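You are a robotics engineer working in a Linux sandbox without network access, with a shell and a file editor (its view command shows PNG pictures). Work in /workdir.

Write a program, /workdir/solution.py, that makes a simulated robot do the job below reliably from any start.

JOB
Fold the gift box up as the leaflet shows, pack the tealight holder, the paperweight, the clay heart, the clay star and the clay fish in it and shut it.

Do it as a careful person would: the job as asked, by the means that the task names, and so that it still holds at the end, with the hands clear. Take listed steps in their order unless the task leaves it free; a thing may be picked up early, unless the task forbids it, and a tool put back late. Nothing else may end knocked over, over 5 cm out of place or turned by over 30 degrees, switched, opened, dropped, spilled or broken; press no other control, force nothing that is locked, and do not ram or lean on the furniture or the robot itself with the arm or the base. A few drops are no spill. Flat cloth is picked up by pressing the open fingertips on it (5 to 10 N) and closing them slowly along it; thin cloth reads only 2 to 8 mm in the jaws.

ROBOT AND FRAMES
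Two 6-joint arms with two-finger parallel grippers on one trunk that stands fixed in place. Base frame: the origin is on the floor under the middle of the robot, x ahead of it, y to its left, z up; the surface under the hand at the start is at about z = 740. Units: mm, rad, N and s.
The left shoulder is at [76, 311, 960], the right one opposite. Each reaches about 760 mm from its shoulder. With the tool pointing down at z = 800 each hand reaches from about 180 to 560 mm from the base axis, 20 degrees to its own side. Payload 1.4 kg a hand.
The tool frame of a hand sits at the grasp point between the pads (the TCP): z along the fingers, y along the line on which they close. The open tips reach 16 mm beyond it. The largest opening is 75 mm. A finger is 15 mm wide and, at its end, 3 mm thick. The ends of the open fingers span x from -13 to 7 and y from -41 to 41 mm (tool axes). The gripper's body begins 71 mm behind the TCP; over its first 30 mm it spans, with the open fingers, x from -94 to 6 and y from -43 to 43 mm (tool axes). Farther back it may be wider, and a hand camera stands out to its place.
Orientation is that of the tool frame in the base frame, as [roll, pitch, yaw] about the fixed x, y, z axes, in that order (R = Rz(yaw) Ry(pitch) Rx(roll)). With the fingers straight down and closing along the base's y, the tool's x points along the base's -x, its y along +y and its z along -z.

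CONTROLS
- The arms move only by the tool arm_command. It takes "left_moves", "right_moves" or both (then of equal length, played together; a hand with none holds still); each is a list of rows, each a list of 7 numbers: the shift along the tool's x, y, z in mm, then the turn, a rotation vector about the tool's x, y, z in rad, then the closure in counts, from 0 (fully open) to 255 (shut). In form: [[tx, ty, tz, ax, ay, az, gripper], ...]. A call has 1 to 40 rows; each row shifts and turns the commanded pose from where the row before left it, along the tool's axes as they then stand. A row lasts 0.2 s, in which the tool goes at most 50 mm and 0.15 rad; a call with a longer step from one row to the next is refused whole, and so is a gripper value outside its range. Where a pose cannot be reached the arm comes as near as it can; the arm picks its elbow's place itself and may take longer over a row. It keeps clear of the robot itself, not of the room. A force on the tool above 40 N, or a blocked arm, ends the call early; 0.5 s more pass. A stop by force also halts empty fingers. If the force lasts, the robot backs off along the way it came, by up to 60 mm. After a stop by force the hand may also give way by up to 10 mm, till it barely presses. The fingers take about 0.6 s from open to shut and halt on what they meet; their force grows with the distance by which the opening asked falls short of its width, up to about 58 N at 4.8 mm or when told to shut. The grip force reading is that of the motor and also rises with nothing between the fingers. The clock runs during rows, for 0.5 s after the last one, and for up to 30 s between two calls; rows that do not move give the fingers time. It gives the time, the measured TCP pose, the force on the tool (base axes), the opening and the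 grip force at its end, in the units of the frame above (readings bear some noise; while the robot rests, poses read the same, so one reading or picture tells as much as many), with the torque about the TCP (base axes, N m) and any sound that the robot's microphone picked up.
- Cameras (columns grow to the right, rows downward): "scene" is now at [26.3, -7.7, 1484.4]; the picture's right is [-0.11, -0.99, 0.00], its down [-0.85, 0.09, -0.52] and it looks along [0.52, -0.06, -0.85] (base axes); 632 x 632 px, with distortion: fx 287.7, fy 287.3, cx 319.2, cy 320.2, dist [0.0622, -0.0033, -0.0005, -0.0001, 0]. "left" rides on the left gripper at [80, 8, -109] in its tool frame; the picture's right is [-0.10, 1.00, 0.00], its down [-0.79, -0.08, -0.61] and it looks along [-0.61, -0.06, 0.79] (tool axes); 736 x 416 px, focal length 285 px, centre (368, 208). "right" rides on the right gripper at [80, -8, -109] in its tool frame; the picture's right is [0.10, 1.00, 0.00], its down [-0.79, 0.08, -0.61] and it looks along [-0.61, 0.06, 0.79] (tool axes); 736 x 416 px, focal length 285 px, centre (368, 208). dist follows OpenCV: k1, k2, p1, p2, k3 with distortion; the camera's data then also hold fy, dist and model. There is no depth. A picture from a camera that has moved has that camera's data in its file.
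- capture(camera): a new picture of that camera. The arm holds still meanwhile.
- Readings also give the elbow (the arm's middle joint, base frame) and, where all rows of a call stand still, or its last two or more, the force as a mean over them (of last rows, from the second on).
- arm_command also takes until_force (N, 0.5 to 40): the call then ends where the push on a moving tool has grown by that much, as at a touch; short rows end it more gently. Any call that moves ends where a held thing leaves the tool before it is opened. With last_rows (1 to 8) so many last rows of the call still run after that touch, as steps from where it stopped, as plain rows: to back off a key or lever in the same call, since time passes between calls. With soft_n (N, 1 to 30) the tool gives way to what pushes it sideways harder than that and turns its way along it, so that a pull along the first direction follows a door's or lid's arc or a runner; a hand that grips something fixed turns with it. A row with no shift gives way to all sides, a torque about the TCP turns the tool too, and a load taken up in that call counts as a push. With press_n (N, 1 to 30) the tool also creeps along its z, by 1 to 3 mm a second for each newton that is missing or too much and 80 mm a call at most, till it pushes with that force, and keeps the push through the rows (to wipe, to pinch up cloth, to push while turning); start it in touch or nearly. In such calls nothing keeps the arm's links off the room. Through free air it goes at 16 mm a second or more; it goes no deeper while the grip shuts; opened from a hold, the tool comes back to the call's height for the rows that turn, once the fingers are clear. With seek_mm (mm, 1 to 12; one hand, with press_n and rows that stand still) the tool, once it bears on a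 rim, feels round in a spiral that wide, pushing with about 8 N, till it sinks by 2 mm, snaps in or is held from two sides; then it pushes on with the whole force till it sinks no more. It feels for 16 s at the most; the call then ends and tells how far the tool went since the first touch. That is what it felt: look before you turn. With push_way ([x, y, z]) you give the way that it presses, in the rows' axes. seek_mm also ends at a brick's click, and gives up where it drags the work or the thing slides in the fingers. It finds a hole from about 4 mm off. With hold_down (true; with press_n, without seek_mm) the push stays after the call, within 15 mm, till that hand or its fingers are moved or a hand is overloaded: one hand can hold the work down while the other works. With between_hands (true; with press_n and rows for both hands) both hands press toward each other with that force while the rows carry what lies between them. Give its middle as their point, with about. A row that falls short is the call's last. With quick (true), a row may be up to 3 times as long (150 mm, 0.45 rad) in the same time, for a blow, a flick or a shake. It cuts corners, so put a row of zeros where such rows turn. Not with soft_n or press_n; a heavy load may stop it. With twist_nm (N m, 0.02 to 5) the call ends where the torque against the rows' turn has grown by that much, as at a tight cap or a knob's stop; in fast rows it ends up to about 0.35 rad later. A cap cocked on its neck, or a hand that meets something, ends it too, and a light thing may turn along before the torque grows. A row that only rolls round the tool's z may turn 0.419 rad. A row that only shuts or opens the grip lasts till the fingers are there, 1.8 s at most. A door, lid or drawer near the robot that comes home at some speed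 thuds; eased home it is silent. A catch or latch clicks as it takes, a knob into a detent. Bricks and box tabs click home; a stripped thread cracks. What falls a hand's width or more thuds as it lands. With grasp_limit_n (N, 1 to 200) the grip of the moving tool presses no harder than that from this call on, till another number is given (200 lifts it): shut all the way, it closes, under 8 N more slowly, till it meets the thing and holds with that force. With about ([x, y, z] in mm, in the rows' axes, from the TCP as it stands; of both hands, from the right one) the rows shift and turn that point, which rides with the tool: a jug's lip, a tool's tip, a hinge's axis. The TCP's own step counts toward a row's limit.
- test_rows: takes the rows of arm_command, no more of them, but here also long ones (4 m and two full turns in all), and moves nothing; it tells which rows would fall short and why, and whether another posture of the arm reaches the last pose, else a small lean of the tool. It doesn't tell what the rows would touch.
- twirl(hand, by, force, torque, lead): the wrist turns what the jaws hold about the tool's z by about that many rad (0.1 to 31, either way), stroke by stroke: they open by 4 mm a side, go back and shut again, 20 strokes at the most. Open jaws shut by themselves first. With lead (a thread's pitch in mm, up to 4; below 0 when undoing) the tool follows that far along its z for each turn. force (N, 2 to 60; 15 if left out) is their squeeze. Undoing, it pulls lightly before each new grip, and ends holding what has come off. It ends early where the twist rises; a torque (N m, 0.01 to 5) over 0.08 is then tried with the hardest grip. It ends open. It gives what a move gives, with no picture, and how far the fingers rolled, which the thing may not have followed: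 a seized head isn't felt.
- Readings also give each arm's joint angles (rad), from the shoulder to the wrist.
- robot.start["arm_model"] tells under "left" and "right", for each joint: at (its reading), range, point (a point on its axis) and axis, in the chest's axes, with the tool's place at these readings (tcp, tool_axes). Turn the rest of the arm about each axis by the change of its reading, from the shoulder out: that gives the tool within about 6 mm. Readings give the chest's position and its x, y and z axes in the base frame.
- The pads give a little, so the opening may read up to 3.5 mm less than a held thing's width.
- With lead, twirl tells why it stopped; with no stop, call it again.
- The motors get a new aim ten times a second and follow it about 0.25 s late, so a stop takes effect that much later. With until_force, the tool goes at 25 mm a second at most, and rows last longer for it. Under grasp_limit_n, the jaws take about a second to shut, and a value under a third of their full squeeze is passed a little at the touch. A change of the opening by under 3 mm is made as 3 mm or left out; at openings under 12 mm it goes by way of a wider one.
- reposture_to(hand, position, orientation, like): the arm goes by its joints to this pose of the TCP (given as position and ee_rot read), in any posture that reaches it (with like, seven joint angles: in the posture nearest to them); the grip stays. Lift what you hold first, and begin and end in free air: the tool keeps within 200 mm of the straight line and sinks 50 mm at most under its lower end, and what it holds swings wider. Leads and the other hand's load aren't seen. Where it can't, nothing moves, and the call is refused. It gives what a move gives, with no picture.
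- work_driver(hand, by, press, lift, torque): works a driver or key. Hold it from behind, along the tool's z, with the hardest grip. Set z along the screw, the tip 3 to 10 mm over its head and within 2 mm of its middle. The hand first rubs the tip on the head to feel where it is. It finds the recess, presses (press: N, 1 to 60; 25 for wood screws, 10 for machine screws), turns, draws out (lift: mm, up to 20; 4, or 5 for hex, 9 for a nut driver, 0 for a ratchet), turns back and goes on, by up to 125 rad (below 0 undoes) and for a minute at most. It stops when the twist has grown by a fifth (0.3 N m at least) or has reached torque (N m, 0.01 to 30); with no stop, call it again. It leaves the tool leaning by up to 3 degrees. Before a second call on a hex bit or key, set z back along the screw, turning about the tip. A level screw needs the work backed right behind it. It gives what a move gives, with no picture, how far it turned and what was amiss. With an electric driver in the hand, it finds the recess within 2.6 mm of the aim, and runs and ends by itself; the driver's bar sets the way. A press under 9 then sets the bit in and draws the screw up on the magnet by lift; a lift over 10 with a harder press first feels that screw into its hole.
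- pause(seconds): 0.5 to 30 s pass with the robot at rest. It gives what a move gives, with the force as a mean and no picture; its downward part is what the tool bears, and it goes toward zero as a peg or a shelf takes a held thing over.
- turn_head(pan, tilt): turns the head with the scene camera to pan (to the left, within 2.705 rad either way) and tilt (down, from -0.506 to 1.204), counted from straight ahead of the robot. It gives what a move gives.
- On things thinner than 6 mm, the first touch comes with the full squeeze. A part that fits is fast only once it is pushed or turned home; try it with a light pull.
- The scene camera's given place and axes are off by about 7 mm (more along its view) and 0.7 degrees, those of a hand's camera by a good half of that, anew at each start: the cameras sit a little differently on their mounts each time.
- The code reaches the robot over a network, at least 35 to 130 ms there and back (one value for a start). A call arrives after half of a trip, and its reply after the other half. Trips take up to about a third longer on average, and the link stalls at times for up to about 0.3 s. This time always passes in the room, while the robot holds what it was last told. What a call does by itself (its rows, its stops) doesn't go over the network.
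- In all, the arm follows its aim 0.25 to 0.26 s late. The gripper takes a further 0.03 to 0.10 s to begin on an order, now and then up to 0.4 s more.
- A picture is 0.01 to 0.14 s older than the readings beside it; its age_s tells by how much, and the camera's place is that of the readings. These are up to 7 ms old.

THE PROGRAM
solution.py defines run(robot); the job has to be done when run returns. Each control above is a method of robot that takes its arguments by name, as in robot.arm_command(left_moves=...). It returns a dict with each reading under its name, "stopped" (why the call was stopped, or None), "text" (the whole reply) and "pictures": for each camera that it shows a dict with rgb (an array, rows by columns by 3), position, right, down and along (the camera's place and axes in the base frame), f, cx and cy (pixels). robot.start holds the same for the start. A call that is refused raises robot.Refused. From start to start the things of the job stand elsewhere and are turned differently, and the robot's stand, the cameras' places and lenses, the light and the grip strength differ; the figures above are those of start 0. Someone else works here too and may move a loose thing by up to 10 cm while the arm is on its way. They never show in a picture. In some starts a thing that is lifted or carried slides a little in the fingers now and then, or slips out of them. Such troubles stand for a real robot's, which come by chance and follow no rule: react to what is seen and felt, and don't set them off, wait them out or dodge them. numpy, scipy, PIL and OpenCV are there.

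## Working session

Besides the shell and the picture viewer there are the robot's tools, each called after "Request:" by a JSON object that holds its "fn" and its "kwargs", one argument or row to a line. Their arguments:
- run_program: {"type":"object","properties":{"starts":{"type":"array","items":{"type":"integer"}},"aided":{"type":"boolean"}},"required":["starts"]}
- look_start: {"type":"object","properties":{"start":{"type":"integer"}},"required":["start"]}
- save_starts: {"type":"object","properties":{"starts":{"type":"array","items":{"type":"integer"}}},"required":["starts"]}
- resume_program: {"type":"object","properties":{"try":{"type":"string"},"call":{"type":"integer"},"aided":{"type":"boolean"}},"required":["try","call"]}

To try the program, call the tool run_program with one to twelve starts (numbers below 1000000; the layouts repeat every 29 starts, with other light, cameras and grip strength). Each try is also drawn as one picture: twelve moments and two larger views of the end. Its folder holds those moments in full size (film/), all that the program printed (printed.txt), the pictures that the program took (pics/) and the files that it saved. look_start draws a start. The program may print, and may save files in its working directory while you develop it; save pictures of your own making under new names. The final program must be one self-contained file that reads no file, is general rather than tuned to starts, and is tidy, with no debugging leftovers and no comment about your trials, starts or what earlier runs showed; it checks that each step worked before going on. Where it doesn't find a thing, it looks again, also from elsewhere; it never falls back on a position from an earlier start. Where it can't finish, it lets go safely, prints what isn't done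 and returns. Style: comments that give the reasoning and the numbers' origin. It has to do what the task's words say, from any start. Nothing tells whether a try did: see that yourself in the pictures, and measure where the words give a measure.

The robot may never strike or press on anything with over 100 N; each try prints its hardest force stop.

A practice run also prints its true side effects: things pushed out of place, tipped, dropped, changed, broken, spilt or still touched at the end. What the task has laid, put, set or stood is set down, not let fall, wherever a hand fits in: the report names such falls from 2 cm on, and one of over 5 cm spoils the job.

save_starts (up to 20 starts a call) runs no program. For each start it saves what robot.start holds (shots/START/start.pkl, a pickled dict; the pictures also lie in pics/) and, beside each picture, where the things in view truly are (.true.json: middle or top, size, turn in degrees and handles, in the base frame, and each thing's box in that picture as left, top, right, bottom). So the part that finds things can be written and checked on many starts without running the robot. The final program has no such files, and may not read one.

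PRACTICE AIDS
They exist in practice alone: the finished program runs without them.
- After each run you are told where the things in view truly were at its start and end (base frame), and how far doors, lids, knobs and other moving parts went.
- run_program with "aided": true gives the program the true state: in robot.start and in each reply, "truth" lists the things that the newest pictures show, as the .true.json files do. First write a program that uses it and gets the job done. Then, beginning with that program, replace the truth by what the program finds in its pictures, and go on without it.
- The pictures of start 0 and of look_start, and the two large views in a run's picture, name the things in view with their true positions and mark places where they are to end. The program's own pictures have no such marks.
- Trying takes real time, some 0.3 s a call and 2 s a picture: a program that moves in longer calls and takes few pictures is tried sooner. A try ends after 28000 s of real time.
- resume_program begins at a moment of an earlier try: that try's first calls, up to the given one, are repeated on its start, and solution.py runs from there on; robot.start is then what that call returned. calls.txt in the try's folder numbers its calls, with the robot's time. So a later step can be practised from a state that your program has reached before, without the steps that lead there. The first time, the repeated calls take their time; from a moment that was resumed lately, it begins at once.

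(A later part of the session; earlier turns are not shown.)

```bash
        """Plans to take an item, best first. The jaws hold surest where it is narrowest; the hand leans,
        about the line on which they close, only to reach far."""
        item, plans, obstacles = self.items[name], [], self.obstacles(name)
        ends = {facing: width_of(item, facing) for facing in range(0, 360, 12)}
        narrowest = min(b - a for a, b in ends.values())
        for arm in arms:
            for facing, (a, b) in ends.items():
                for lean in (0, -15, 18, 35, 48) if b - a < 64 else ():
                    axes = about("z", facing) @ stance(0, lean)
                    # The fingers reach 5 mm past the item's middle and keep 3 mm off what it lies on.
                    middle = item.middle + about("z", facing) @ [0, (a + b) / 2, 8.5 + abs(lean) / 16]
                    grasp = Aim(frame(axes, middle - axes @ [0, 0, TIP_Z - 5]), min(OPEN, b - a + 18))
                    joints, miss = arm.solve(grasp.pose)
                    if miss < .5:
                        balls = arm.balls(joints, grasp.opening)
                        margin = min(self.margin(arm, [grasp, raised(grasp, 50)]), apart(balls, obstacles) + 10)
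                        dislike = .8 * max(0, b - a - narrowest - 2) + .2 * abs(lean) + abs(joints[5])
                        plans.append(Plan(margin, min(margin, 18) - dislike, arm, (grasp, b - a)))
        return sorted((plan for plan in plans if plan.margin > 3), key=lambda plan: -plan.score)

    def placing(self, name, plan, place):
        """The best Aim that sets a held item down at a place, turned about the upright, and its margin."""
        item, arm, (grasp, width), obstacles = self.items[name], plan.arm, plan.parts, self.obstacles(name)
        options = []
        for degrees in range(0, 360, 10):
            motion = frame(about("z", degrees), place) @ frame(origin=-item.middle)
            aim = Aim(motion @ grasp.pose, min(OPEN, width + 9))
            joints, miss = arm.solve(aim.pose)
            if miss < .5:
                body = item_balls(item)
                body[:, :3] = carry(motion, body[:, :3])
                # The fish has to lie along the box, as it is longer than its place is wide.
                across = np.abs(carry(inv(self.box), body[:, :3])[:, 0] - carry(inv(self.box), place)[0]).max()
                margin = min(self.margin(arm, [aim, raised(aim, 60)]), apart(arm.balls(joints, aim.opening), obstacles) + 12,
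                             apart(body, obstacles) + 14, 2 * (23 - across) if name == "clay fish" and self.on_floor(place) else 99)
                options.append((min(margin, 14) - abs(joints[5] - arm.solve(grasp.pose)[0][5]), margin, degrees, aim))
        return max(options)[1::2] if options else (-99, None)

    def free_place(self, name, arm, outline):
        """A place on the table in easy reach, off the outline and off the other things."""
        others = np.array([item.middle for other, item in self.items.items() if other != name] + [np.zeros(3)])
        places = [np.array([x, y * arm.side, TABLE]) for x in range(270, 520, 15) for y in range(200, 560, 15)]
        places = [place for place in places if self.table.inside(place) > 50 and cdist([place], others).min() > 80
                  and self.table.before_leaflet(as_balls([place], 0)) > 100
                  and cv2.pointPolygonTest(outline, tuple(place[:2]), True) < -75]
        if not places:
            raise Trouble(f"there is no free place for the {name}")
        return min(places, key=lambda place: norm(place[:2] - [380, 380 * arm.side]) + .3 * norm(place - self.items[name].middle))

    def plan_move(self, name, arms, outline, slot):
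        """A grasp and where it leads: to the slot if there is one and the grasp allows, else to a free place."""
        plans = self.grasps(name, arms)
        for target in [slot, None] if slot is not None else [None]:
            for plan in plans[:14:2] if target is None else [plan for plan in plans[:14] if plan.score > plans[0].score - 8]:
                margin, aim = self.placing(name, plan, self.free_place(name, plan.arm, outline) if target is None else target)
                if margin > 3:
                    return plan, aim
        raise Trouble(f"the {name} is out of reach")

    def shift(self, name, outline, slot=None):
        """Takes an item to its slot, or off the outline. The hand's camera checks it from just above."""
        plan, place = self.plan_move(name, self.arms.values(), outline, slot)
        arm = plan.arm
        for attempt in range(5):
            hover = raised(plan.parts[0], 45)._replace(opening=OPEN)
            self.travel(arm, hover)
            before = self.items[name].middle
            item = self.find(View(self.picture(arm.name), arm.pose @ arm.mount), name, before)
            if item is None:
                raise Trouble(f"the {name} is no longer where it was")
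            self.items[name] = item
            plan, place = self.plan_move(name, [arm], outline, slot)
            log("  item", name, arm.name, item.middle, (item.middle - before), round(len(item.footprint) * 2.25 / ITEMS[name][1], 2), round(plan.parts[1]), round(plan.margin), true_item(self, name))  # DEV
            way = inv(hover.pose) @ raised(plan.parts[0], 45).pose
            if norm(way[:3, 3]) < 15 and norm(turn_of(way)) < .5 or attempt > 1 and norm(item.middle - before) < 4:
                break
        grasp, width = plan.parts
        self.move(arm, [raised(grasp, 45), raised(grasp, 22)], 20)
        self.move(arm, grasp, 8)
        shut = grasp._replace(opening=0)
        self.play({arm: [shut] * 5}, grasp_limit_n=GRIP)
        log("  held", arm.gap, arm.squeeze, arm.miss(grasp))  # DEV
        if not width - 14 < arm.gap < width + 8:
            self.move(arm, [grasp] * 4 + [raised(grasp, 45)], 12)
            raise Trouble(f"the jaws did not get the {name}")
        held, place = arm.gap, place._replace(opening=min(OPEN, arm.gap + 11))
        self.move(arm, raised(shut, 30), 10, carrying=True)
        self.travel(arm, raised(place, 62 if self.on_floor(place.pose[:3, 3]) else 30)._replace(opening=0), loaded=True)
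        if arm.gap < held - 12:
            raise Trouble(f"the {name} has slipped out")
        if self.on_floor(place.pose[:3, 3]):
            moved = self.box_moved()
        # A light push makes sure that the item stands before the jaws open.
        down = pushing(place._replace(opening=0), -2 * UP)
        self.move(arm, [raised(down, 20), down], 8, carrying=True)
        log("  down", arm.gap, arm.miss(place))  # DEV
        self.move(arm, [place] * 5 + [raised(place, 25), raised(place, 60)], 12)

    def search(self, name):
        """Looks for an item that the scene camera does not show, with the hands' cameras."""
        for arm in (self.right, self.left):
            for x, y in ((330, 440), (450, 420), (480, 200), (330, 180), (400, 0)):
                aim = Aim(frame(stance(180, -15), [x, y * arm.side, TABLE + 170]), OPEN)
                if self.margin(arm, [aim]) > 3:
                    self.travel(arm, aim)
                    item = self.find(View(self.picture(arm.name), arm.pose @ arm.mount), name)
                    if item:
                        self.items[name] = item
                        return
            self.park(arm)
        raise Trouble(f"the {name} is not in sight")

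    def outline(self, *poses):
        """The part of the table that the blank covers at these poses."""
        return cv2.convexHull(np.vstack([carry(pose, rims(self.angles))[:, :2] for pose in poses]).astype(np.float32))

    def clear_table(self, *poses):
        """Moves the items away that lie within a finger's room of the blank at these poses."""
        for _ in range(12):
            outline = self.outline(self.box, *poses)
            near = [name for name, item in self.items.items()
                    if cv2.pointPolygonTest(outline, tuple(item.middle[:2]), True) > -52 and not self.on_floor(item.middle)]
            if not near:
                return
            self.attempt(lambda: self.shift(near[0], outline))
        raise Trouble("the items could not be got out of the way")

    def attempt(self, action, guesses=({},)):
        """Does something and looks at what came of it."""
        try:
            action()
            self.park()
        except Trouble as trouble:
            print(f"Trouble: {trouble}")
            log("TROUBLE", trouble)  # DEV
            self.retreat()
        self.look(guesses)

    def packed(self, name):
        if name not in self.items:
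            return False
        x, y, _ = np.abs(carry(inv(self.box), item_balls(self.items[name])[:, :3]) - [0, -4, 0]).max(0)
        return x < 88 and y < 80

    def pack(self, name):
        def action():
            if name not in self.items:
                self.search(name)
            if not self.packed(name):
                self.shift(name, self.outline(self.box), carry(self.box, [*SLOTS[name], CARD]))

        for _ in range(6):
            if self.packed(name):
                return
            self.attempt(action)
        if not self.packed(name):
            raise Trouble(f"the {name} is not in the box")
EOF
python3 - <<'EOF'
s=open('/workdir/src/4pack.py').read()
s=s.replace('''        if self.on_floor(place.pose[:3, 3]):
            moved = self.box_moved()
''','')
open('/workdir/src/4pack.py','w').write(s)
EOF
cat > src/5fold.py <<'EOF'


# ------------------------------------------------------------------ the folds

# A crease that has given takes about this moment (N mm) to fold on, and springs back to
# six tenths of the angle at which it was held. So a wall that is to stand goes to 150 degrees.
MOMENT = 190.0
FRONT = np.array([0, 1.0, 0])
LID = -LID_END - TOP_Y


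class Folder(Packer):
    def press_plan(self, arm, spots, force, others, poses=()):
        """The Aim that presses the card down at one of the spots with the shut fingers, in the stance that
        keeps farthest from the balls `others`; with `poses`, also when the box has slid to those."""
        card, options = self.card_balls(), []
        for spot in spots:
            for facing in (120, 150, 180, 210, 240):
                for lean_x, lean_y in ((0, 10), (0, 25), (0, 35), (-18, 20), (18, 20), (-15, 33), (-30, 10)):
                    aim = self.put(stance(facing, lean_x, lean_y * arm.side), np.r_[spot, CARD], force=-force * UP)
                    aims = [aim] + [self.slid(aim, pose) for pose in poses]
                    joints = arm.solve(aim.pose)[0]
                    lead, balls = arm.wind_up(joints, aim.push), arm.balls(joints, 0)
                    # The robot keeps its own arms apart by their aims, which lead the hands.
                    margin = min(apart(balls, others), apart(arm.balls(joints + lead, 0), others), 3 * apart(balls, card),
                                 3 * (balls[:, 2] - balls[:, 3] - TABLE + 10).min(), 2 * self.margin(arm, aims),
                                 *(3 * self.table.inside(carry(a.pose, TIP)) - 20 for a in aims))
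                    # A wrist that is wound up far makes the fingertip wander.
                    options.append((min(margin, 40) - 25 * np.abs(lead[3:]).sum(), margin, len(options), aim))
        _, margin, _, aim = max(options)
        log("   press", arm.name, round(margin), carry(inv(self.box) @ aim.pose, TIP))  # DEV
        if margin < 2:
            raise Trouble(f"the {arm.name} hand has no room to hold the box")
        return aim

    def slid(self, aim, pose):
        motion = pose @ inv(self.box)
        return Aim(motion @ aim.pose, aim.opening, (aim.push.reshape(2, 3) @ motion[:3, :3].T).ravel())

    def press(self, arm, aim):
        self.move(arm, [Aim(aim.pose), aim], 9)

    def begin(self, plan, spots=(), force=0):
        """Brings the working hand to its start, and has the other hand hold the card down."""
        holder = self.left if plan.arm is self.right else self.right
        hold = spots and self.press_plan(holder, spots, force, self.swept(plan.arm, sum(plan.parts, [])))
        self.travel(plan.arm, plan.parts[0][0])
        if hold:
            self.travel(holder, raised(hold, 10))
        self.check_box()
        if hold:
            self.press(holder, hold)
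        return holder

    def slide(self, goal):
        """Slides the blank to a pose, one hand pressing on its floor and one on its lid."""
        self.clear_table(goal)
        start, holds, others = self.box, {}, np.zeros((0, 4))
        for arm, ys in ((self.right, (-200, -165)), (self.left, (30,))):
            holds[arm] = self.press_plan(arm, [(x, y) for x in (0, -40, 40) for y in ys], 12, others, [goal])
            others = self.swept(arm, [holds[arm]])
            self.travel(arm, raised(holds[arm], 10))
        self.check_box()
        self.play({arm: self.track(arm, [Aim(aim.pose), aim], 9) for arm, aim in holds.items()})
        ways = {arm: self.slid(aim, goal).pose[:3, 3] - aim.pose[:3, 3] for arm, aim in holds.items()}
        # The table's friction takes about 5 N of each hand.
        pulls = {arm: way * min(1 / 3, 5 / (norm(way) + 1e-9)) for arm, way in ways.items()}
        shares = np.linspace(0, 1, int(max(map(norm, ways.values())) / 7) + 3)
        self.play({arm: [pushing(self.slid(aim, between(start, goal, share)), pulls[arm]) for share in shares] for arm, aim in holds.items()})
        holds, self.box = {arm: self.slid(aim, goal) for arm, aim in holds.items()}, goal
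        for _ in range(3):
            pulls = {arm: arm.make_up(pulls[arm], aim, 7) * [1, 1, 0] for arm, aim in holds.items()}
            self.play({arm: self.track(arm, pushing(aim, pulls[arm]), 5) for arm, aim in holds.items()})
        self.play({arm: self.track(arm, Aim(arm.pose, 0, aim.push), 9) for arm, aim in holds.items()})
        for arm in holds:
            self.let_go(arm)

    def centre(self):
        """Slides the blank to where both hands reach all of it, as far as the table's edge and the leaflet let it."""
        edge = next(x for x in range(100, 600, 3) if self.table.inside([x, 0]) > 0)
        foot = np.interp(np.arange(-250, 170, 10), self.table.YS, self.table.foot).min()
        goal = on_table(max(edge + 62, min(398, foot - 185)), 25, 0)
        for _ in range(4):
            if np.abs(carry(inv(goal) @ self.box, OUTLINE) - OUTLINE).max() < 12:
                return
            self.attempt(lambda: self.slide(goal))

    def prepare(self, planner):
        """The planner's best Plan. Where that has too little to spare, the box is first slid to a better place."""
        for _ in range(3):
            self.clear_table()
            plan = max(planner(), key=lambda plan: plan.score - 100 * (plan.margin < 4))
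            log("  plan", plan.arm.name, round(plan.margin, 1), round(plan.score, 1), plan.parts[0][0].pose[:3, 2])  # DEV
            if plan.margin >= 4:
                return plan
            here, options = self.box, []
            for dx, dy in [(dx, dy) for dx in (-15, 15, -30, 30, -50, 50) for dy in (0, -35, 35)]:
                self.box = on_table(here[0, 3] + dx, 25 + dy, 0)
                if self.table.inside(self.box[:3, 3]) > 50 and self.table.before_leaflet(as_balls(carry(self.box, rims(self.angles)), 0)) > 6:
                    options.append((min(max(plan.margin for plan in planner()), 11), -len(options), self.box))
                    if options[-1][0] == 11:
                        break
            self.box = here
            if not options or max(options)[0] < 4:
                break
            self.attempt(lambda: self.slide(max(options)[2]))
        raise Trouble("the hands have no room for the next fold")

    # A flat panel offers nothing to get under. One finger stands just inside its crease, the other nips
    # its edge, and the hand tips over the standing finger. That leaves the edge some millimetres up.

    def pinch_plans(self, name, level):
        hinge, out = PANELS[name].hinge * [1, 1, 0], PANELS[name].out
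        spindle, inset = np.cross(out, UP), 5
        # The wall top and the inner wall are pinched together, at the tab; they share the bend, so they tip farther.
        nip, top = (58 + inset, 28) if name == "top" else (length_of(name) + inset, 22)
        for arm in self.arms.values():
            for along, axes, dislike in self.pinch_stances(name, arm):
                anchor = hinge + along * np.abs(spindle) - inset * out + CARD * UP

                def aim(tilt, opening, press=0, closing=None):
                    aim = self.put(turn(np.radians(tilt) * spindle) @ axes, anchor, opening, -out, -press * UP)
                    return aim if closing is None else aim._replace(opening=closing)

                wide = nip + 8
                plan = self.rate(arm, [
                    [raised(aim(level, wide), 10), aim(level, wide), aim(level, wide, 26)],
                    [aim(level, max(gap, nip), 26, gap) for gap in (nip + 4, nip, nip - 4, *[nip - 14] * 4)],
                    [aim(tilt, nip, 26, nip - 14) for tilt in np.arange(level, top, 1.5)],
                    [aim(top, wide, 24)] * 2 + [aim(tilt, wide, 20) for tilt in np.linspace(top, level, 6)]], dislike)
                # The standing finger needs the table under it.
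                yield plan._replace(margin=min(plan.margin, self.table.inside(carry(self.box, anchor)) - 5))

    def pinch_stances(self, name, arm):
        if name in ("top", "flap"):
            own = (name == "top") == (arm is self.left)
            return [(-46 if name == "top" else 0, stance(180, lean), abs(lean) / 4) for lean in (0, -12, 12) if own]
        if "wing" in name and arm is self.left:
            return []
        return [(-20 * arm.side if "side" in name else 0, stance(180 - 90 * arm.side, 0, lean * arm.side), abs(lean) / 4 + (arm is self.right))
                for lean in (0, 10, 20, -15)]

    def pinch(self, name, level):
        plan = self.prepare(lambda: self.pinch_plans(name, level))
        arm, (stand, nip, tip, back) = plan.arm, plan.parts
        self.begin(plan)
        self.move(arm, stand[1:], 9)
        self.play({arm: nip}, grasp_limit_n=14)
        note(self, "nip", arm, nip[-1])  # DEV
        held = arm.gap > nip[-1].opening + 6
        if held:
            self.play({arm: tip})
            held = arm.squeeze > 3
            note(self, "tipped", arm, tip[-1])  # DEV
            self.wait(4)
            self.play({arm: back})
        else:
            self.play({arm: stand[-1:] * 3})
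        self.move(arm, stand[1], 12)
        self.let_go(arm)
        if not held:
            raise Trouble(f"the edge of the {name} slipped out of the pinch")
        self.pinched.add(name)

    def arc_plans(self, name, angle):
        """A finger's flat inner face gets under the raised edge and folds the panel over."""
        panel, length = PANELS[name], length_of(name)
        out, rest = panel.out, max(self.angles[name], 8)
        if "side" in name:
            arm, hinge = self.left, panel.hinge + [0, 20, 0]
            stances = [(stance(90, lean_x, lean_y), abs(lean_x + 2 - 7 * out[0]) / 3 + abs(lean_y - 22) / 3)
                       for lean_x in (-10, -3, 5, -18) for lean_y in (22, 12, 30)]
        elif "wing" in name:
            arm, hinge = self.right, panel.hinge + [0, 15, 0]
            stances = [(stance(270, lean_x, lean_y), abs(lean_x) / 2 + abs(lean_y + 28) / 3) for lean_x in (0, -10, 8) for lean_y in (-28, -18, -8)]
        else:
            arm, hinge = self.right, panel.hinge
            stances = [(stance(180, lean_x, -5), abs(lean_x) / 3) for lean_x in (0, -15, 12)]
        for axes, dislike in stances:
            def aim(x, z, opening, push=(0, 0, 0)):
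                return self.put(axes, hinge + x * out + z * UP, opening, out, push)

            lift, fold, radius = [aim(length + 7, 45, OPEN), aim(length + 7, 0, OPEN)], [], length - 12
            bite = min(length * np.sin(np.radians(rest)), 11)
            lift.append(aim(length * np.cos(np.radians(rest)), 0, OPEN, -3 * out))
            for a in np.radians(np.arange(rest, 42, 5)):
                lift.append(aim(length * np.cos(a), length * np.sin(a) - bite, OPEN, -7 * out))
            for a in np.r_[np.arange(max(54, rest), angle - 5, 14), angle]:
                c, s = np.cos(np.radians(a)), np.sin(np.radians(a))
                force, opening = .044 * a + 3.3, np.interp(a, [40, 80], [OPEN, 34])
                if a < 90:
                    fold.append(aim(length * c + s, length * s - 11, opening, force * (.5 * c * UP - out)))
                else:
                    fold.append(aim(radius * c + s, radius * s - c, opening, force * (c * UP - s * out)))
            end = length * np.cos(np.radians(.55 * angle)) + 10
            yield self.rate(arm, [lift, fold, [aim(min(-12, end - 26), length - 8, 34), aim(end, length - 5, 34), aim(end, length + 25, 34)]], dislike)

    def arc(self, name, angle, dwell, spots):
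        plan = self.prepare(lambda: self.arc_plans(name, angle))
        arm, (lift, fold, leave) = plan.arm, plan.parts
        holder = self.begin(plan, spots, 26)
        self.pinched.discard(name)
        self.move(arm, lift[1:], 10)
        self.steer(arm, fold, 4)
        self.wait(dwell)
        note(self, "dwelt", arm, fold[-1])  # DEV
        self.move(arm, leave, 14)
        self.let_go(holder)

    def lift_edge(self, name):
        """Pinches a panel unless its edge is up. Each new try holds the nipping finger lower."""
        loose = ("top", "inner") if name == "top" else (name,)
        for level in (-3.5, -4.5, -5.5, -4, -6, -5):
            if name in self.pinched or sum(self.angles[panel] for panel in loose) > 25:
                return
            self.attempt(lambda: self.pinch(name, level))
        if name not in self.pinched:
            raise Trouble(f"the edge of the {name} does not come up")

    def achieve(self, goal, done, action, guesses, edge=None):
        """Repeats an action until the picture shows its goal."""
        for attempt in range(5):
            if edge:
                self.lift_edge(edge)
            self.attempt(lambda: action(attempt), guesses)
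            if done(attempt):
                return
        raise Trouble(f"could not {goal}")

    def fold_up(self, name, angle, enough):
        """Folds a side, a wing or the flap. The other hand holds the card in line with the push."""
        inward = -PANELS[name].out[0]
        spots = [(0, -160)] if name == "flap" else [(inward * x, -210) for x in (20, 35, 50)] if "wing" in name \
            else [(inward * x, y) for x in (25, 40, 60) for y in (-20, -40)]
        self.achieve(f"fold the {name} up", lambda attempt: self.angles[name] > enough - 2 * attempt,
                     lambda attempt: self.arc(name, angle, (14 if "side" in name else 5) + 4 * attempt, spots),
                     [{name: a} for a in range(0, 111, 5)], name)

    def ear_plans(self, arm, ear, angle):
        """The jaws take an ear flat and the hand rolls about its crease."""
        panel, rest, start = PANELS[ear], self.angles[PANELS[ear].parent], self.angles[ear]
        upright = panel_pose(ear, {ear: 0, panel.parent: 90})[:3, :3]
        for facing, lean in ((0, 22), (0, 10), (180, 0), (180, -15)):
            grip = stance(90 * panel.out[1] + facing, 0, lean * panel.out[1])

            def aim(a, opening, side=85, twist=None):
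                axes = panel_pose(ear, {ear: a if twist is None else twist, panel.parent: 85})[:3, :3] @ upright.T @ grip
                tip = carry(panel_pose(ear, {ear: a, panel.parent: side}), panel.hinge + 38 * panel.out + 2 * PANELS[panel.parent].out)
                return Aim(self.box @ frame(axes, tip - axes @ TIP), opening)

            # Coming in already turned ahead saves the wrist some of its roll.
            for ahead in (0, 15, 30):
                astride = aim(start, 50, rest, start + ahead)
                take = [raised(astride, 45), astride, aim(start, 25, (rest + 85) / 2, start + ahead), aim(start + ahead, 0)]
                roll = [aim(a, 0) for a in np.linspace(start + ahead, angle, 13)]
                leave = [aim(a, 0) for a in np.linspace(angle, 90, 4)] + [aim(88, 30), aim(88, 30, rest), raised(aim(88, 30, rest), 45)]
                yield self.rate(arm, [take, roll, leave], .15 * ahead)

    def fold_ear(self, ear):
        """An ear that stays out would stand edge-on against its wall as that rises."""
        front = "front" in ear

        def action(attempt):
            plan = self.prepare(lambda: self.ear_plans(self.left if front else self.right, ear, 148 + 4 * attempt if front else 162))
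            arm, (take, roll, leave) = plan.arm, plan.parts
            holder = self.begin(plan, [(0, -200), (0, -160)] if front else [(0, 112), (0, 70)], 22)
            self.move(arm, take[1:] + take[-1:] * 4, 12, grasp_limit_n=30)
            self.move(arm, roll, 10)
            self.wait(5 + 3 * attempt)
            note(self, "dwelt", arm, roll[-1])  # DEV
            self.move(arm, leave, 12)
            self.let_go(holder)

        side = PANELS[ear].parent
        self.achieve(f"fold the {ear} in", lambda attempt: self.angles[ear] > (68 if front else 76) - 2 * attempt, action,
                     [{ear: a, side: self.angles[side]} for a in range(-15, 111, 5)])

    # The double front wall: its top crease is folded over while the wall still lies flat, the wall is
    # hoisted by the inner wall that then stands, and one hand rolls both in until the tabs click.

    def crease_plans(self):
        length = length_of("inner")
        for lean_x in (0, -15, 12):
            axes = stance(180, lean_x, 28)

            def aim(place, push=(0, 0, 0)):
                return self.put(axes, place + TIP_THICK * FRONT, force=push)

            def face(angle, reach):
                return underside("inner", reach, -5, top=angle - min(angle / 2, 10), inner=min(angle / 2, 10))

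            foot = np.array([-5, INNER_EDGE, 0])
            under = [aim(foot + 14 * FRONT + 45 * UP), aim(foot + 11 * FRONT), aim(foot + 11 * FRONT, -4 * UP),
                     aim(foot - 5 * FRONT, -3 * FRONT - 4 * UP), aim(foot - 7 * FRONT, -5 * FRONT - 2 * UP)]
            fold, finger = [], about("x", -19)[:, 2]      # the finger's face is 9 degrees steeper than the hand
            for a in np.linspace(17, 155, 10):
                bite = np.interp(a, [21, 56], [6, 15])
                if a < 71:
                    point, onward, inward = face(a, length)
                    fold.append(aim(point - bite * finger, MOMENT / length * inward - np.interp(a, [11, 51], [5, 0]) * onward))
                else:
                    point, _, inward = face(a, length - bite)
                    fold.append(aim(point, MOMENT / (length - bite) * inward))
            leave = [aim(face(a, length - 15)[0]) for a in np.linspace(155, 70, 4)] + [aim(face(70, length + 25)[0] + 5 * FRONT)]
            yield self.rate(self.left, [under, fold, leave], abs(lean_x) / 3)

    def crease_top(self, attempt):
        plan = self.prepare(self.crease_plans)
        arm, (under, fold, leave) = plan.arm, plan.parts
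        holder = self.begin(plan, [(0, -45), (-30, -45), (30, -45)], 26)
        self.pinched.discard("top")
        self.move(arm, under[1:], 12)
        self.steer(arm, fold, 3.5)
        self.wait(4)
        note(self, "dwelt", arm, fold[-1])  # DEV
        self.move(arm, leave, 14)
        self.let_go(holder)

    def hoist_plans(self):
        for lean_x in (0, -15, 12):
            def aim(front, slope, opening, push=0):
                pose = panel_pose("inner", {"front": front, "top": slope - front - 10, "inner": 10})
                axes = about("x", slope - 90) @ stance(180, lean_x)
                tip = carry(pose, [-6, INNER_EDGE - 24, CARD / 2])
                inward = self.box[:3, :3] @ underside("front", 0, front=front)[2]
                return Aim(self.box @ frame(axes, tip - axes @ TIP), opening, np.r_[push * inward, 0, 0, 0])

            take = [raised(aim(0, 90, 60), 40), aim(0, 90, 60), aim(0, 90, 30)] + [aim(0, 90, 0)] * 4
            hoist = [aim(a, 90 + .6 * a, 0, 3.5) for a in np.linspace(8, 46, 5)]
            drop = [aim(25, 115, 0), aim(25, 115, 40), aim(25, 115, 40), raised(aim(25, 115, 40), 40)]
            yield self.rate(self.left, [take, hoist, drop], abs(lean_x) / 3)

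    def hoist_front(self, attempt):
        plan = self.prepare(self.hoist_plans)
        arm, (take, hoist, drop) = plan.arm, plan.parts
        holder = self.begin(plan, [(0, -45), (-30, -45), (30, -45)], 26)
        self.move(arm, take[1:], 12, grasp_limit_n=30)
        self.move(arm, hoist, 8)
        self.wait(5)
        note(self, "dwelt", arm, hoist[-1])  # DEV
        self.move(arm, drop, 12)
        self.let_go(holder)

    def roll_plans(self):
        def aim(y, z, lean, opening, push=(0, 0, 0), press=0):
            """The outer fingertip at (y, z) pushes the wall; the inner one presses the inner wall down."""
            axes = stance(180, 0, lean)
            aim = self.put(axes, np.array([-6, y, z]), opening, FRONT, push)
            return aim._replace(push=aim.push + self.put(axes, 0, opening, -FRONT, -press * UP).push)

        rise = []
        for angle in (30, 45, 62, 76, 88):
            # The wall's edge first rides on the finger's face; from 62 degrees on the fingertip pushes.
            reach = 51 if angle < 62 else 35
            point, _, inward = underside("front", reach, front=angle)
            point = point - (angle < 62) * 16 * about("x", -28)[:, 2]
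            rise.append(aim(point[1], point[2], 28, OPEN, np.interp(angle, [30, 55], [60, 170]) / reach * inward))
        # The jaws close over the inner wall's end, come upright and go down; low down they snap the tabs home.
        roll = [aim(88, z, lean, opening, -push * FRONT, press) for z, lean, opening, push, press in (
            (36, 40, OPEN, 4, 0), (36, 40, 48, 4, 0), (36, 30, 48, 3.5, 1), (36, 21, 48, 2, 4), (36, 11, 44, 1, 5.5),
            (32, 2, 42, 1.5, 5), (25, 0, 38, 1, 7), (16, 0, 33, 1, 7), (6, 0, 33, 1, 6), (6, 0, 33, 2, 2))]
        snap = [aim(88, 6, 0, max(gap, 10), -2 * FRONT)._replace(opening=gap) for gap in (28, 24, 20, 16, 12, 8, 0) for _ in range(3)]
        leave = [Aim(snap[-1].pose, 35)] * 4 + [raised(Aim(snap[-1].pose, 35), 64)]
        yield self.rate(self.left, [[aim(165, 70, 28, OPEN), aim(148, 7, 28, OPEN)], rise, roll, snap, leave])

    def roll_front(self, attempt):
        plan = self.prepare(self.roll_plans)
        arm, (under, rise, roll, snap, leave) = plan.arm, plan.parts
        holder = self.begin(plan, [(0, -45), (-30, -45), (30, -45)], 26)
        self.move(arm, under[1:], 14)
        self.steer(arm, rise, 2.5)
        self.steer(arm, roll, 4, 5)
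        self.move(arm, snap, 5)
        note(self, "snap", arm, snap[-1])  # DEV
        self.move(arm, leave, 12)
        self.let_go(holder)

    def fold_front(self):
        def latched():
            return self.angles["front"] > 76 and self.angles["top"] + self.angles["inner"] > 150

        loose = [{"front": front, "top": top, "inner": inner} for front in (0, 12, 24, 36, 50, 62) for top in (0, 40, 60, 80, 95)
                 for inner in (10, 45)] + [{"front": 89.5, "top": 88, "inner": 91}]
        for attempt in range(9):
            if self.angles["top"] + self.angles["inner"] < 60:
                self.lift_edge("top")
                action = self.crease_top
            else:
                action = self.hoist_front if self.angles["front"] < 13 else self.roll_front
            self.attempt(lambda: action(attempt), loose)
            if latched():
                # The tabs square the box up.
                self.angles.update({name: 89.6 for name in PANELS if "side" in name or "front" in name}, top=88, inner=91)
                return
        raise Trouble("the front wall's tabs do not click home")
EOF
cat > src/6lid.py <<'EOF'


# -------------------------------------------------------------------- the lid

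class Job(Folder):
    def __init__(self, robot):
        super().__init__(robot)
        self.pinched = set()

    def touch(self, axes, place, force=(0, 0, 0), opening=0.0):
        """The Aim that has the point between the fingertips at a place."""
        return pushing(Aim(self.box @ frame(axes, place - axes @ TIP), opening), self.box[:3, :3] @ force)

    def lid_push(self, first, last):
        """Aims that come from behind and push the lid on; the angles are those of back wall and lid together."""
        axes, lid = stance(180, -15, -40), min(self.angles["lid"], first)

        def aim(total, off=0):
            back = min(total - lid, 90)
            if total < 58:
                # The lid still overhangs, so its end rides on the finger's side.
                point, _, inward = underside("lid", LID, back=back, lid=total - back)
                point, reach = point + 24 * axes[:, 2] - 6 * axes[:, 1], LID
            else:
                # The fingertip moves toward the crease to leave the lid's end to the other hand.
                reach = np.interp(total, [95, 125], [140, 100])
                point, _, inward = underside("lid", reach, back=back, lid=total - back)
                point = point - 1.5 * inward
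            return self.touch(axes, point - off * FRONT, (off == 0) * MOMENT / reach * inward)

        return [aim(first, 60), aim(first, 25)], [aim(total) for total in np.linspace(first, last, int((last - first) / 9) + 2)]

    def back_plans(self):
        """The jaws take the flap flat and hoist the lid by it; then the fingertips can push from behind."""
        def aim(back, flap, opening, off=0):
            point, onward, inward = underside("flap", 20, back=back, flap=flap)
            axes = about("x", 90 - back - max(flap, 60)) @ stance(180, -25)
            return self.touch(axes, point + CARD / 2 * inward + off * onward, opening=opening)

        rest = self.angles["flap"]
        take = [aim(0, rest, 50, 45), aim(0, rest, 50), aim(0, rest, 25)] + [aim(0, 60, 0)] * 4
        hoist = [aim(back, 60, 0) for back in np.linspace(6, 50, 8)]
        drop = [aim(24, 60, 0), aim(24, 60, 50), aim(24, 60, 50), aim(24, 60, 50, 45)]
        near, push = self.lid_push(max(17, self.angles["back"] + self.angles["lid"]), 112)
        leave = [Aim(aim.pose, 0) for aim in sum(self.lid_push(55, 112), [])[::-1]]
        yield self.rate(self.right, [near] * (self.angles["back"] > 12) + [take, hoist, drop, near, push, leave])

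    def raise_back(self, attempt):
        plan = self.prepare(self.back_plans)
        arm, (take, hoist, drop, near, push, leave) = plan.arm, plan.parts[-6:]
        holder = self.begin(plan, [(0, 35), (0, 25)], 14)
        if self.angles["back"] <= 12:
            self.move(arm, take[1:], 12, grasp_limit_n=30)
            self.move(arm, hoist, 12)
            self.wait(3)
            self.move(arm, drop, 14)
            self.angles.update(back=14, lid=4)
            self.travel(arm, near[0])
        self.move(arm, near[1:], 14)
        self.move(arm, push, 10)
        self.wait(3)
        note(self, "pushed", arm, push[-1])  # DEV
        self.move(arm, leave, 20)
        self.angles.update(back=42, lid=6)
        self.let_go(holder)

    def straddle(self, lid, flap, off=0.0):
        """The Aim that has one fingertip on the flap, with the push that both creases take, and the
        other just over the lid, so that the lid cannot slip up and away."""
        reach = 27
        upper, _, down = underside("lid", LID - 20, back=90, lid=lid)
        lower, onward, inward = underside("flap", reach, back=90, lid=lid, flap=flap)
        upper = upper - np.interp(flap, [50, 90], [9, 4]) * down
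        axes = stance(180, 0, np.degrees(np.arctan2(upper[2] - lower[2], lower[1] - upper[1])))
        push = MOMENT / reach * np.clip((flap - 35) / 55, 0, .9)
        drag = (MOMENT - push * (reach + LID * np.cos(np.radians(flap)))) / (LID * np.sin(np.radians(flap)))
        return self.put(axes, lower - off * axes[:, 2], norm(lower - upper), FRONT, (off == 0) * (push * inward + drag * onward))

    def shut_lid(self, attempt):
        """The right hand pushes the lid over while the left holds the front wall. The left then takes the lid
        over by its flap, and the right backs the box up while the flap is bent in behind the front wall."""
        left, right, flap = self.left, self.right, np.clip(self.angles["flap"], 40, 70)
        steep, top = stance(180, 0, 45), np.array([0, 80.5, 54])
        near, push = self.lid_push(max(50, self.angles["back"] + self.angles["lid"]), 140)
        self.travel(left, self.touch(steep, top + 12 * UP))
        self.travel(right, near[0])
        self.check_box()
        self.press(left, self.touch(steep, top, -14 * UP))
        self.move(right, near[1:], 14)
        self.move(right, push, 10)
        note(self, "pushed", right, push[-1])  # DEV
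        hover = self.straddle(48, flap, 25)
        self.move(left, [self.touch(steep, top + 5 * UP), self.touch(steep, top + [0, 45, 20]),
                         self.touch(stance(180, 0, 25), top + [0, 60, 120], opening=hover.opening), hover], 16)
        self.move(left, [self.straddle(48, flap), self.straddle(56, flap + 8)], 7)
        note(self, "met", left, self.straddle(56, flap + 8))  # DEV
        behind, wall = stance(180, -15, -40), np.array([0, -90, 47.])
        backing = self.touch(behind, wall)
        self.move(right, [self.touch(behind, np.array(place)) for place in ([0, -60, 135.], [0, -115, 90.], wall - 25 * FRONT)]
                  + [pushing(backing, 1.5 * self.box[:3, 1])], 14)

        def tuck(aim, step=4):
            """The right hand meets the left one's push, and tells where the box has got to."""
            push = max(1, -aim.push[:3] @ self.box[:3, 1])
            self.play({left: self.track(left, aim, step), right: self.track(right, pushing(backing, push * self.box[:3, 1]), step)})
            self.box = self.box @ frame(origin=(carry(inv(self.box) @ right.pose, TIP)[1] - wall[1]) * FRONT)

        # From 97 degrees on, the flap's edge clears the front wall. Bent much farther, it would lose the spring that holds the lid shut.
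        extra, bend = np.zeros(3), 103 + 3 * attempt
        for lid, angle in ((59, max(62, flap + 12)), (61, 78), (63, 90), (65, bend - 3), (68, bend), (71, bend), (74, bend), (78, bend - 2)):
            tuck(pushing(self.straddle(lid, angle), extra))
            extra = left.make_up(extra, self.straddle(lid, angle), 3)
            note(self, "tuck", left, self.straddle(lid, angle), extra)  # DEV

        def flush(lid, lean, opening, force):
            point, _, inward = underside("lid", LID - 24, back=90, lid=lid)
            return self.put(stance(180, 0, lean), point, opening, -FRONT, force * inward)

        tuck(Aim(left.aim, left.opening, flush(78, 28, 45, 2).push), 6)
        self.move(left, [flush(78, 28, 45, 3), flush(79, 18, 60, 3), flush(80, 8, OPEN, 3.5), flush(86, 8, OPEN, 3.5)], 5)
        self.steer(left, [flush(90, 8, OPEN, 3.5)] * 2, 3, 5)
        self.wait(3)
        self.angles.update(back=88, lid=92, flap=88)
        self.let_go(left)
        self.move(right, self.touch(behind, wall + [0, -25, 20]), 10)

    def shut(self):
        ajar = [{"back": back, "lid": lid, "flap": flap} for back, lid in (
            (0, 0), (14, 4), (28, 5), (42, 6), (48, 20), (48, 34), (52, 48), (70, 55), (85, 65), (88, 78)) for flap in (40, 55, 70)]
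        guesses = ajar[9:] + [{"back": 88, "lid": 92, "flap": 88}]
        self.achieve("fold the back wall up", lambda attempt: self.angles["back"] + self.angles["lid"] > 35, self.raise_back, ajar[:15])
        self.achieve("shut the lid", lambda attempt: self.angles["back"] > 80 and self.angles["back"] + self.angles["lid"] > 174,
                     self.shut_lid, guesses)

    def steps(self):
        """The leaflet's steps in their order. The items go in before the back wall comes up, as the lid
        would then stand in their way."""
        steps = [("find the blank", self.survey)]
        steps += [(f"find the {arm.name} arm's errors", partial(self.calibrate, arm)) for arm in self.arms.values()]
        steps += [("look at the blank", self.look), ("slide the blank into reach", self.centre)]
        steps += [(f"fold the {name} up", partial(self.fold_up, name, 150, 76)) for name in ("near side", "far side")]
        steps += [(f"fold the {side} {end} ear in", partial(self.fold_ear, f"{side} {end} ear"))
                  for end in ("front", "back") for side in ("near", "far")]
        steps += [("roll the front wall", self.fold_front)]
        # The wings lean in, so that they find their way; the flap stays springy, so that it holds the lid shut.
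        steps += [(f"fold the {name} up", partial(self.fold_up, name, angle, enough))
                  for name, angle, enough in (("far wing", 158, 88), ("near wing", 158, 86), ("flap", 95, 35))]
        steps += [(f"pack the {name}", partial(self.pack, name)) for name in ITEMS]
        return steps + [("shut the box", self.shut)]
EOF
cat > src/7main.py <<'EOF'


def run(robot):
    job = Job(robot)
    steps = job.steps()
    for index, (name, step) in enumerate(steps):
        try:
            step()
        except (Trouble, robot.Refused) as trouble:
            job.retreat()
            print(f"Gave up: {trouble}. Not done: " + "; ".join(name for name, _ in steps[index:]) + ".")
            return
    print("The box is folded, packed and shut.")
EOF
sed -i 's/^from collections import namedtuple/from collections import namedtuple\nfrom functools import partial/' src/1core.py
cat > src/dev.py <<'EOF'


import pickle, glob, os, builtins, time, traceback
np.set_printoptions(precision=1, suppress=True, linewidth=170)
LOG = []
def log(*a):
    with open('out.txt', 'a') as f: builtins.print(*a, file=f)
LONG = {'right side': 'near side', 'left side': 'far side', 'right front ear': 'near front ear', 'left front ear': 'far front ear', 'right back ear': 'near back ear', 'left back ear': 'far back ear', 'front wall': 'front', 'wall top': 'top', 'inner wall': 'inner', 'back wall': 'back', 'lid': 'lid', 'lid flap': 'flap', 'right lid wing': 'near wing', 'left lid wing': 'far wing'}
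def ab(n): return ''.join(w[0] for w in n.split()) if ' ' in n else n
def th_of(reply): return {t['name']: t for t in reply.get('truth', [])}
def ang(reply): return {LONG[k[9:]]: t['now'] for k, t in th_of(reply).items() if 'now' in t}
def keep(j, camera, reply):
    j.shot = reply
    LOG.append((camera, dict(box=j.box, angles=dict(j.angles), cam=j.scene_camera, state={a.name: (a.pose @ a.mount) for a in j.arms.values()}), reply))
def true_box(j, reply):
    b = th_of(reply).get('gift box')
    if not b: return ''
    if not hasattr(j, 'off'): j.off = j.box[:2, 3] - b['centre'][:2]
    return f"err {j.box[:2, 3] - j.off - b['centre'][:2]} {(np.degrees(yaw_of(j.box)) - b['yaw']) % 360 - 180:.1f}" + (f" tilt {b['tilt']}" if b['tilt'] else '')
def true_item(j, name):
    t = th_of(j.shot).get(name)
    return t and hasattr(j, 'off') and f"err {j.items[name].middle[:2] - j.off - t['centre'][:2]}"
def seen(j, loose, misfit):
    A = ang(j.shot)
    log(f" look {j.shot['time']:.0f} box {j.box[:2, 3]} {np.degrees(yaw_of(j.box)):.1f}", true_box(j, j.shot), f"fit {misfit:.3f}", *[f"{ab(n)}={j.angles[n]:.0f}({A.get(n, '')})" for n in loose], 'no:' + ','.join(n[-5:] for n in ITEMS if n not in j.items) if len(j.items) < 5 else '')
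def note(j, what, arm, aim, extra=None):
    A = ang(j.reply); old = getattr(j, 'last_ang', {}); j.last_ang = {**old, **A}
    miss = arm.miss(aim) @ j.box[:3, :3]
    if what == 'hover' and norm(miss) < 4: return
    log(f"    {what} {arm.name[0]} miss {miss}", '' if extra is None else f"x {extra @ j.box[:3, :3]}", f"gap {arm.gap} {arm.squeeze}", *[f"{ab(n)}={v}" for n, v in A.items() if abs(v - old.get(n, 0)) > 1.5], true_box(j, j.reply) if what in ('tuck', 'dwelt', 'met', 'pushed', 'snap') else '')
class Counting:
    def __init__(s, robot): s.r = robot; s.n = 0; s.start = robot.start; s.Refused = robot.Refused
    def __getattr__(s, k):
        f = getattr(s.r, k)
        def g(*a, **kw):
            s.n += 1; return f(*a, **kw)
        return g
def mark(j, index):
    d = {k: v for k, v in j.__dict__.items() if k not in ('robot', 'reply', 'shot', 'left', 'right', 'arms', 'parked', 'table')}
    d.update(arms={n: a.__dict__ for n, a in j.arms.items()}, parked=[a.name for a in j.parked], table=j.table and j.table.__dict__, calls=j.robot.n)
    pickle.dump(d, open(f'state_{index}.pkl', 'wb'))
def load(j, run, index):
    d = pickle.load(open(glob.glob(f'/workdir/runs/{run}*/state_{index}.pkl')[0], 'rb'))
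    for n, a in d.pop('arms').items(): j.arms[n].__dict__.update(a)
    j.parked = {j.arms[n] for n in d.pop('parked')}; j.table = Table.__new__(Table); j.table.__dict__.update(d.pop('table')); j.robot.n = d.pop('calls'); j.__dict__.update(d)
def run(robot):
    j = Job(Counting(robot)); steps = j.steps(); t0 = time.time()
    if FROM: load(j, *FROM)
    try:
        for index, (name, step) in list(enumerate(steps))[FROM[1] if FROM else 0:UPTO]:
            mark(j, index); log(f"== {index} {name} (call {j.robot.n}, {j.reply['time']:.0f} s, real {time.time() - t0:.0f}, near {getattr(j, 'nearest', 0):.0f})"); j.nearest = 999
            step()
        mark(j, index + 1); log(f"== DONE call {j.robot.n} real {time.time() - t0:.0f}")
    except Exception as e:
        log('== FAILED', repr(e) if isinstance(e, Trouble) else traceback.format_exc()[-900:])
    pickle.dump(LOG, open('log.pkl', 'wb'))
EOF
cat > src/mk.sh <<'EOF'
#!/bin/bash
# mk.sh [UPTO [RUN INDEX]]  dev build;   mk.sh final  -> clean solution.py
cd /workdir/src
if [ "$1" = final ]; then cat [1-7]*.py | grep -v '# DEV' > ../solution.py; exit; fi
{ cat [1-6]*.py dev.py; echo "UPTO = ${1:-None}"; [ -n "$2" ] && echo "FROM = ('$2', $3)" || echo "FROM = None"; } > ../solution.py
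EOF
chmod +x src/mk.sh; src/mk.sh; python3 -c "
exec(open('/workdir/solution.py').read()); print('ok')"; wc -l solution.py; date
```

```text
ok
1788 solution.py
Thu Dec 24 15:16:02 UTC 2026
```

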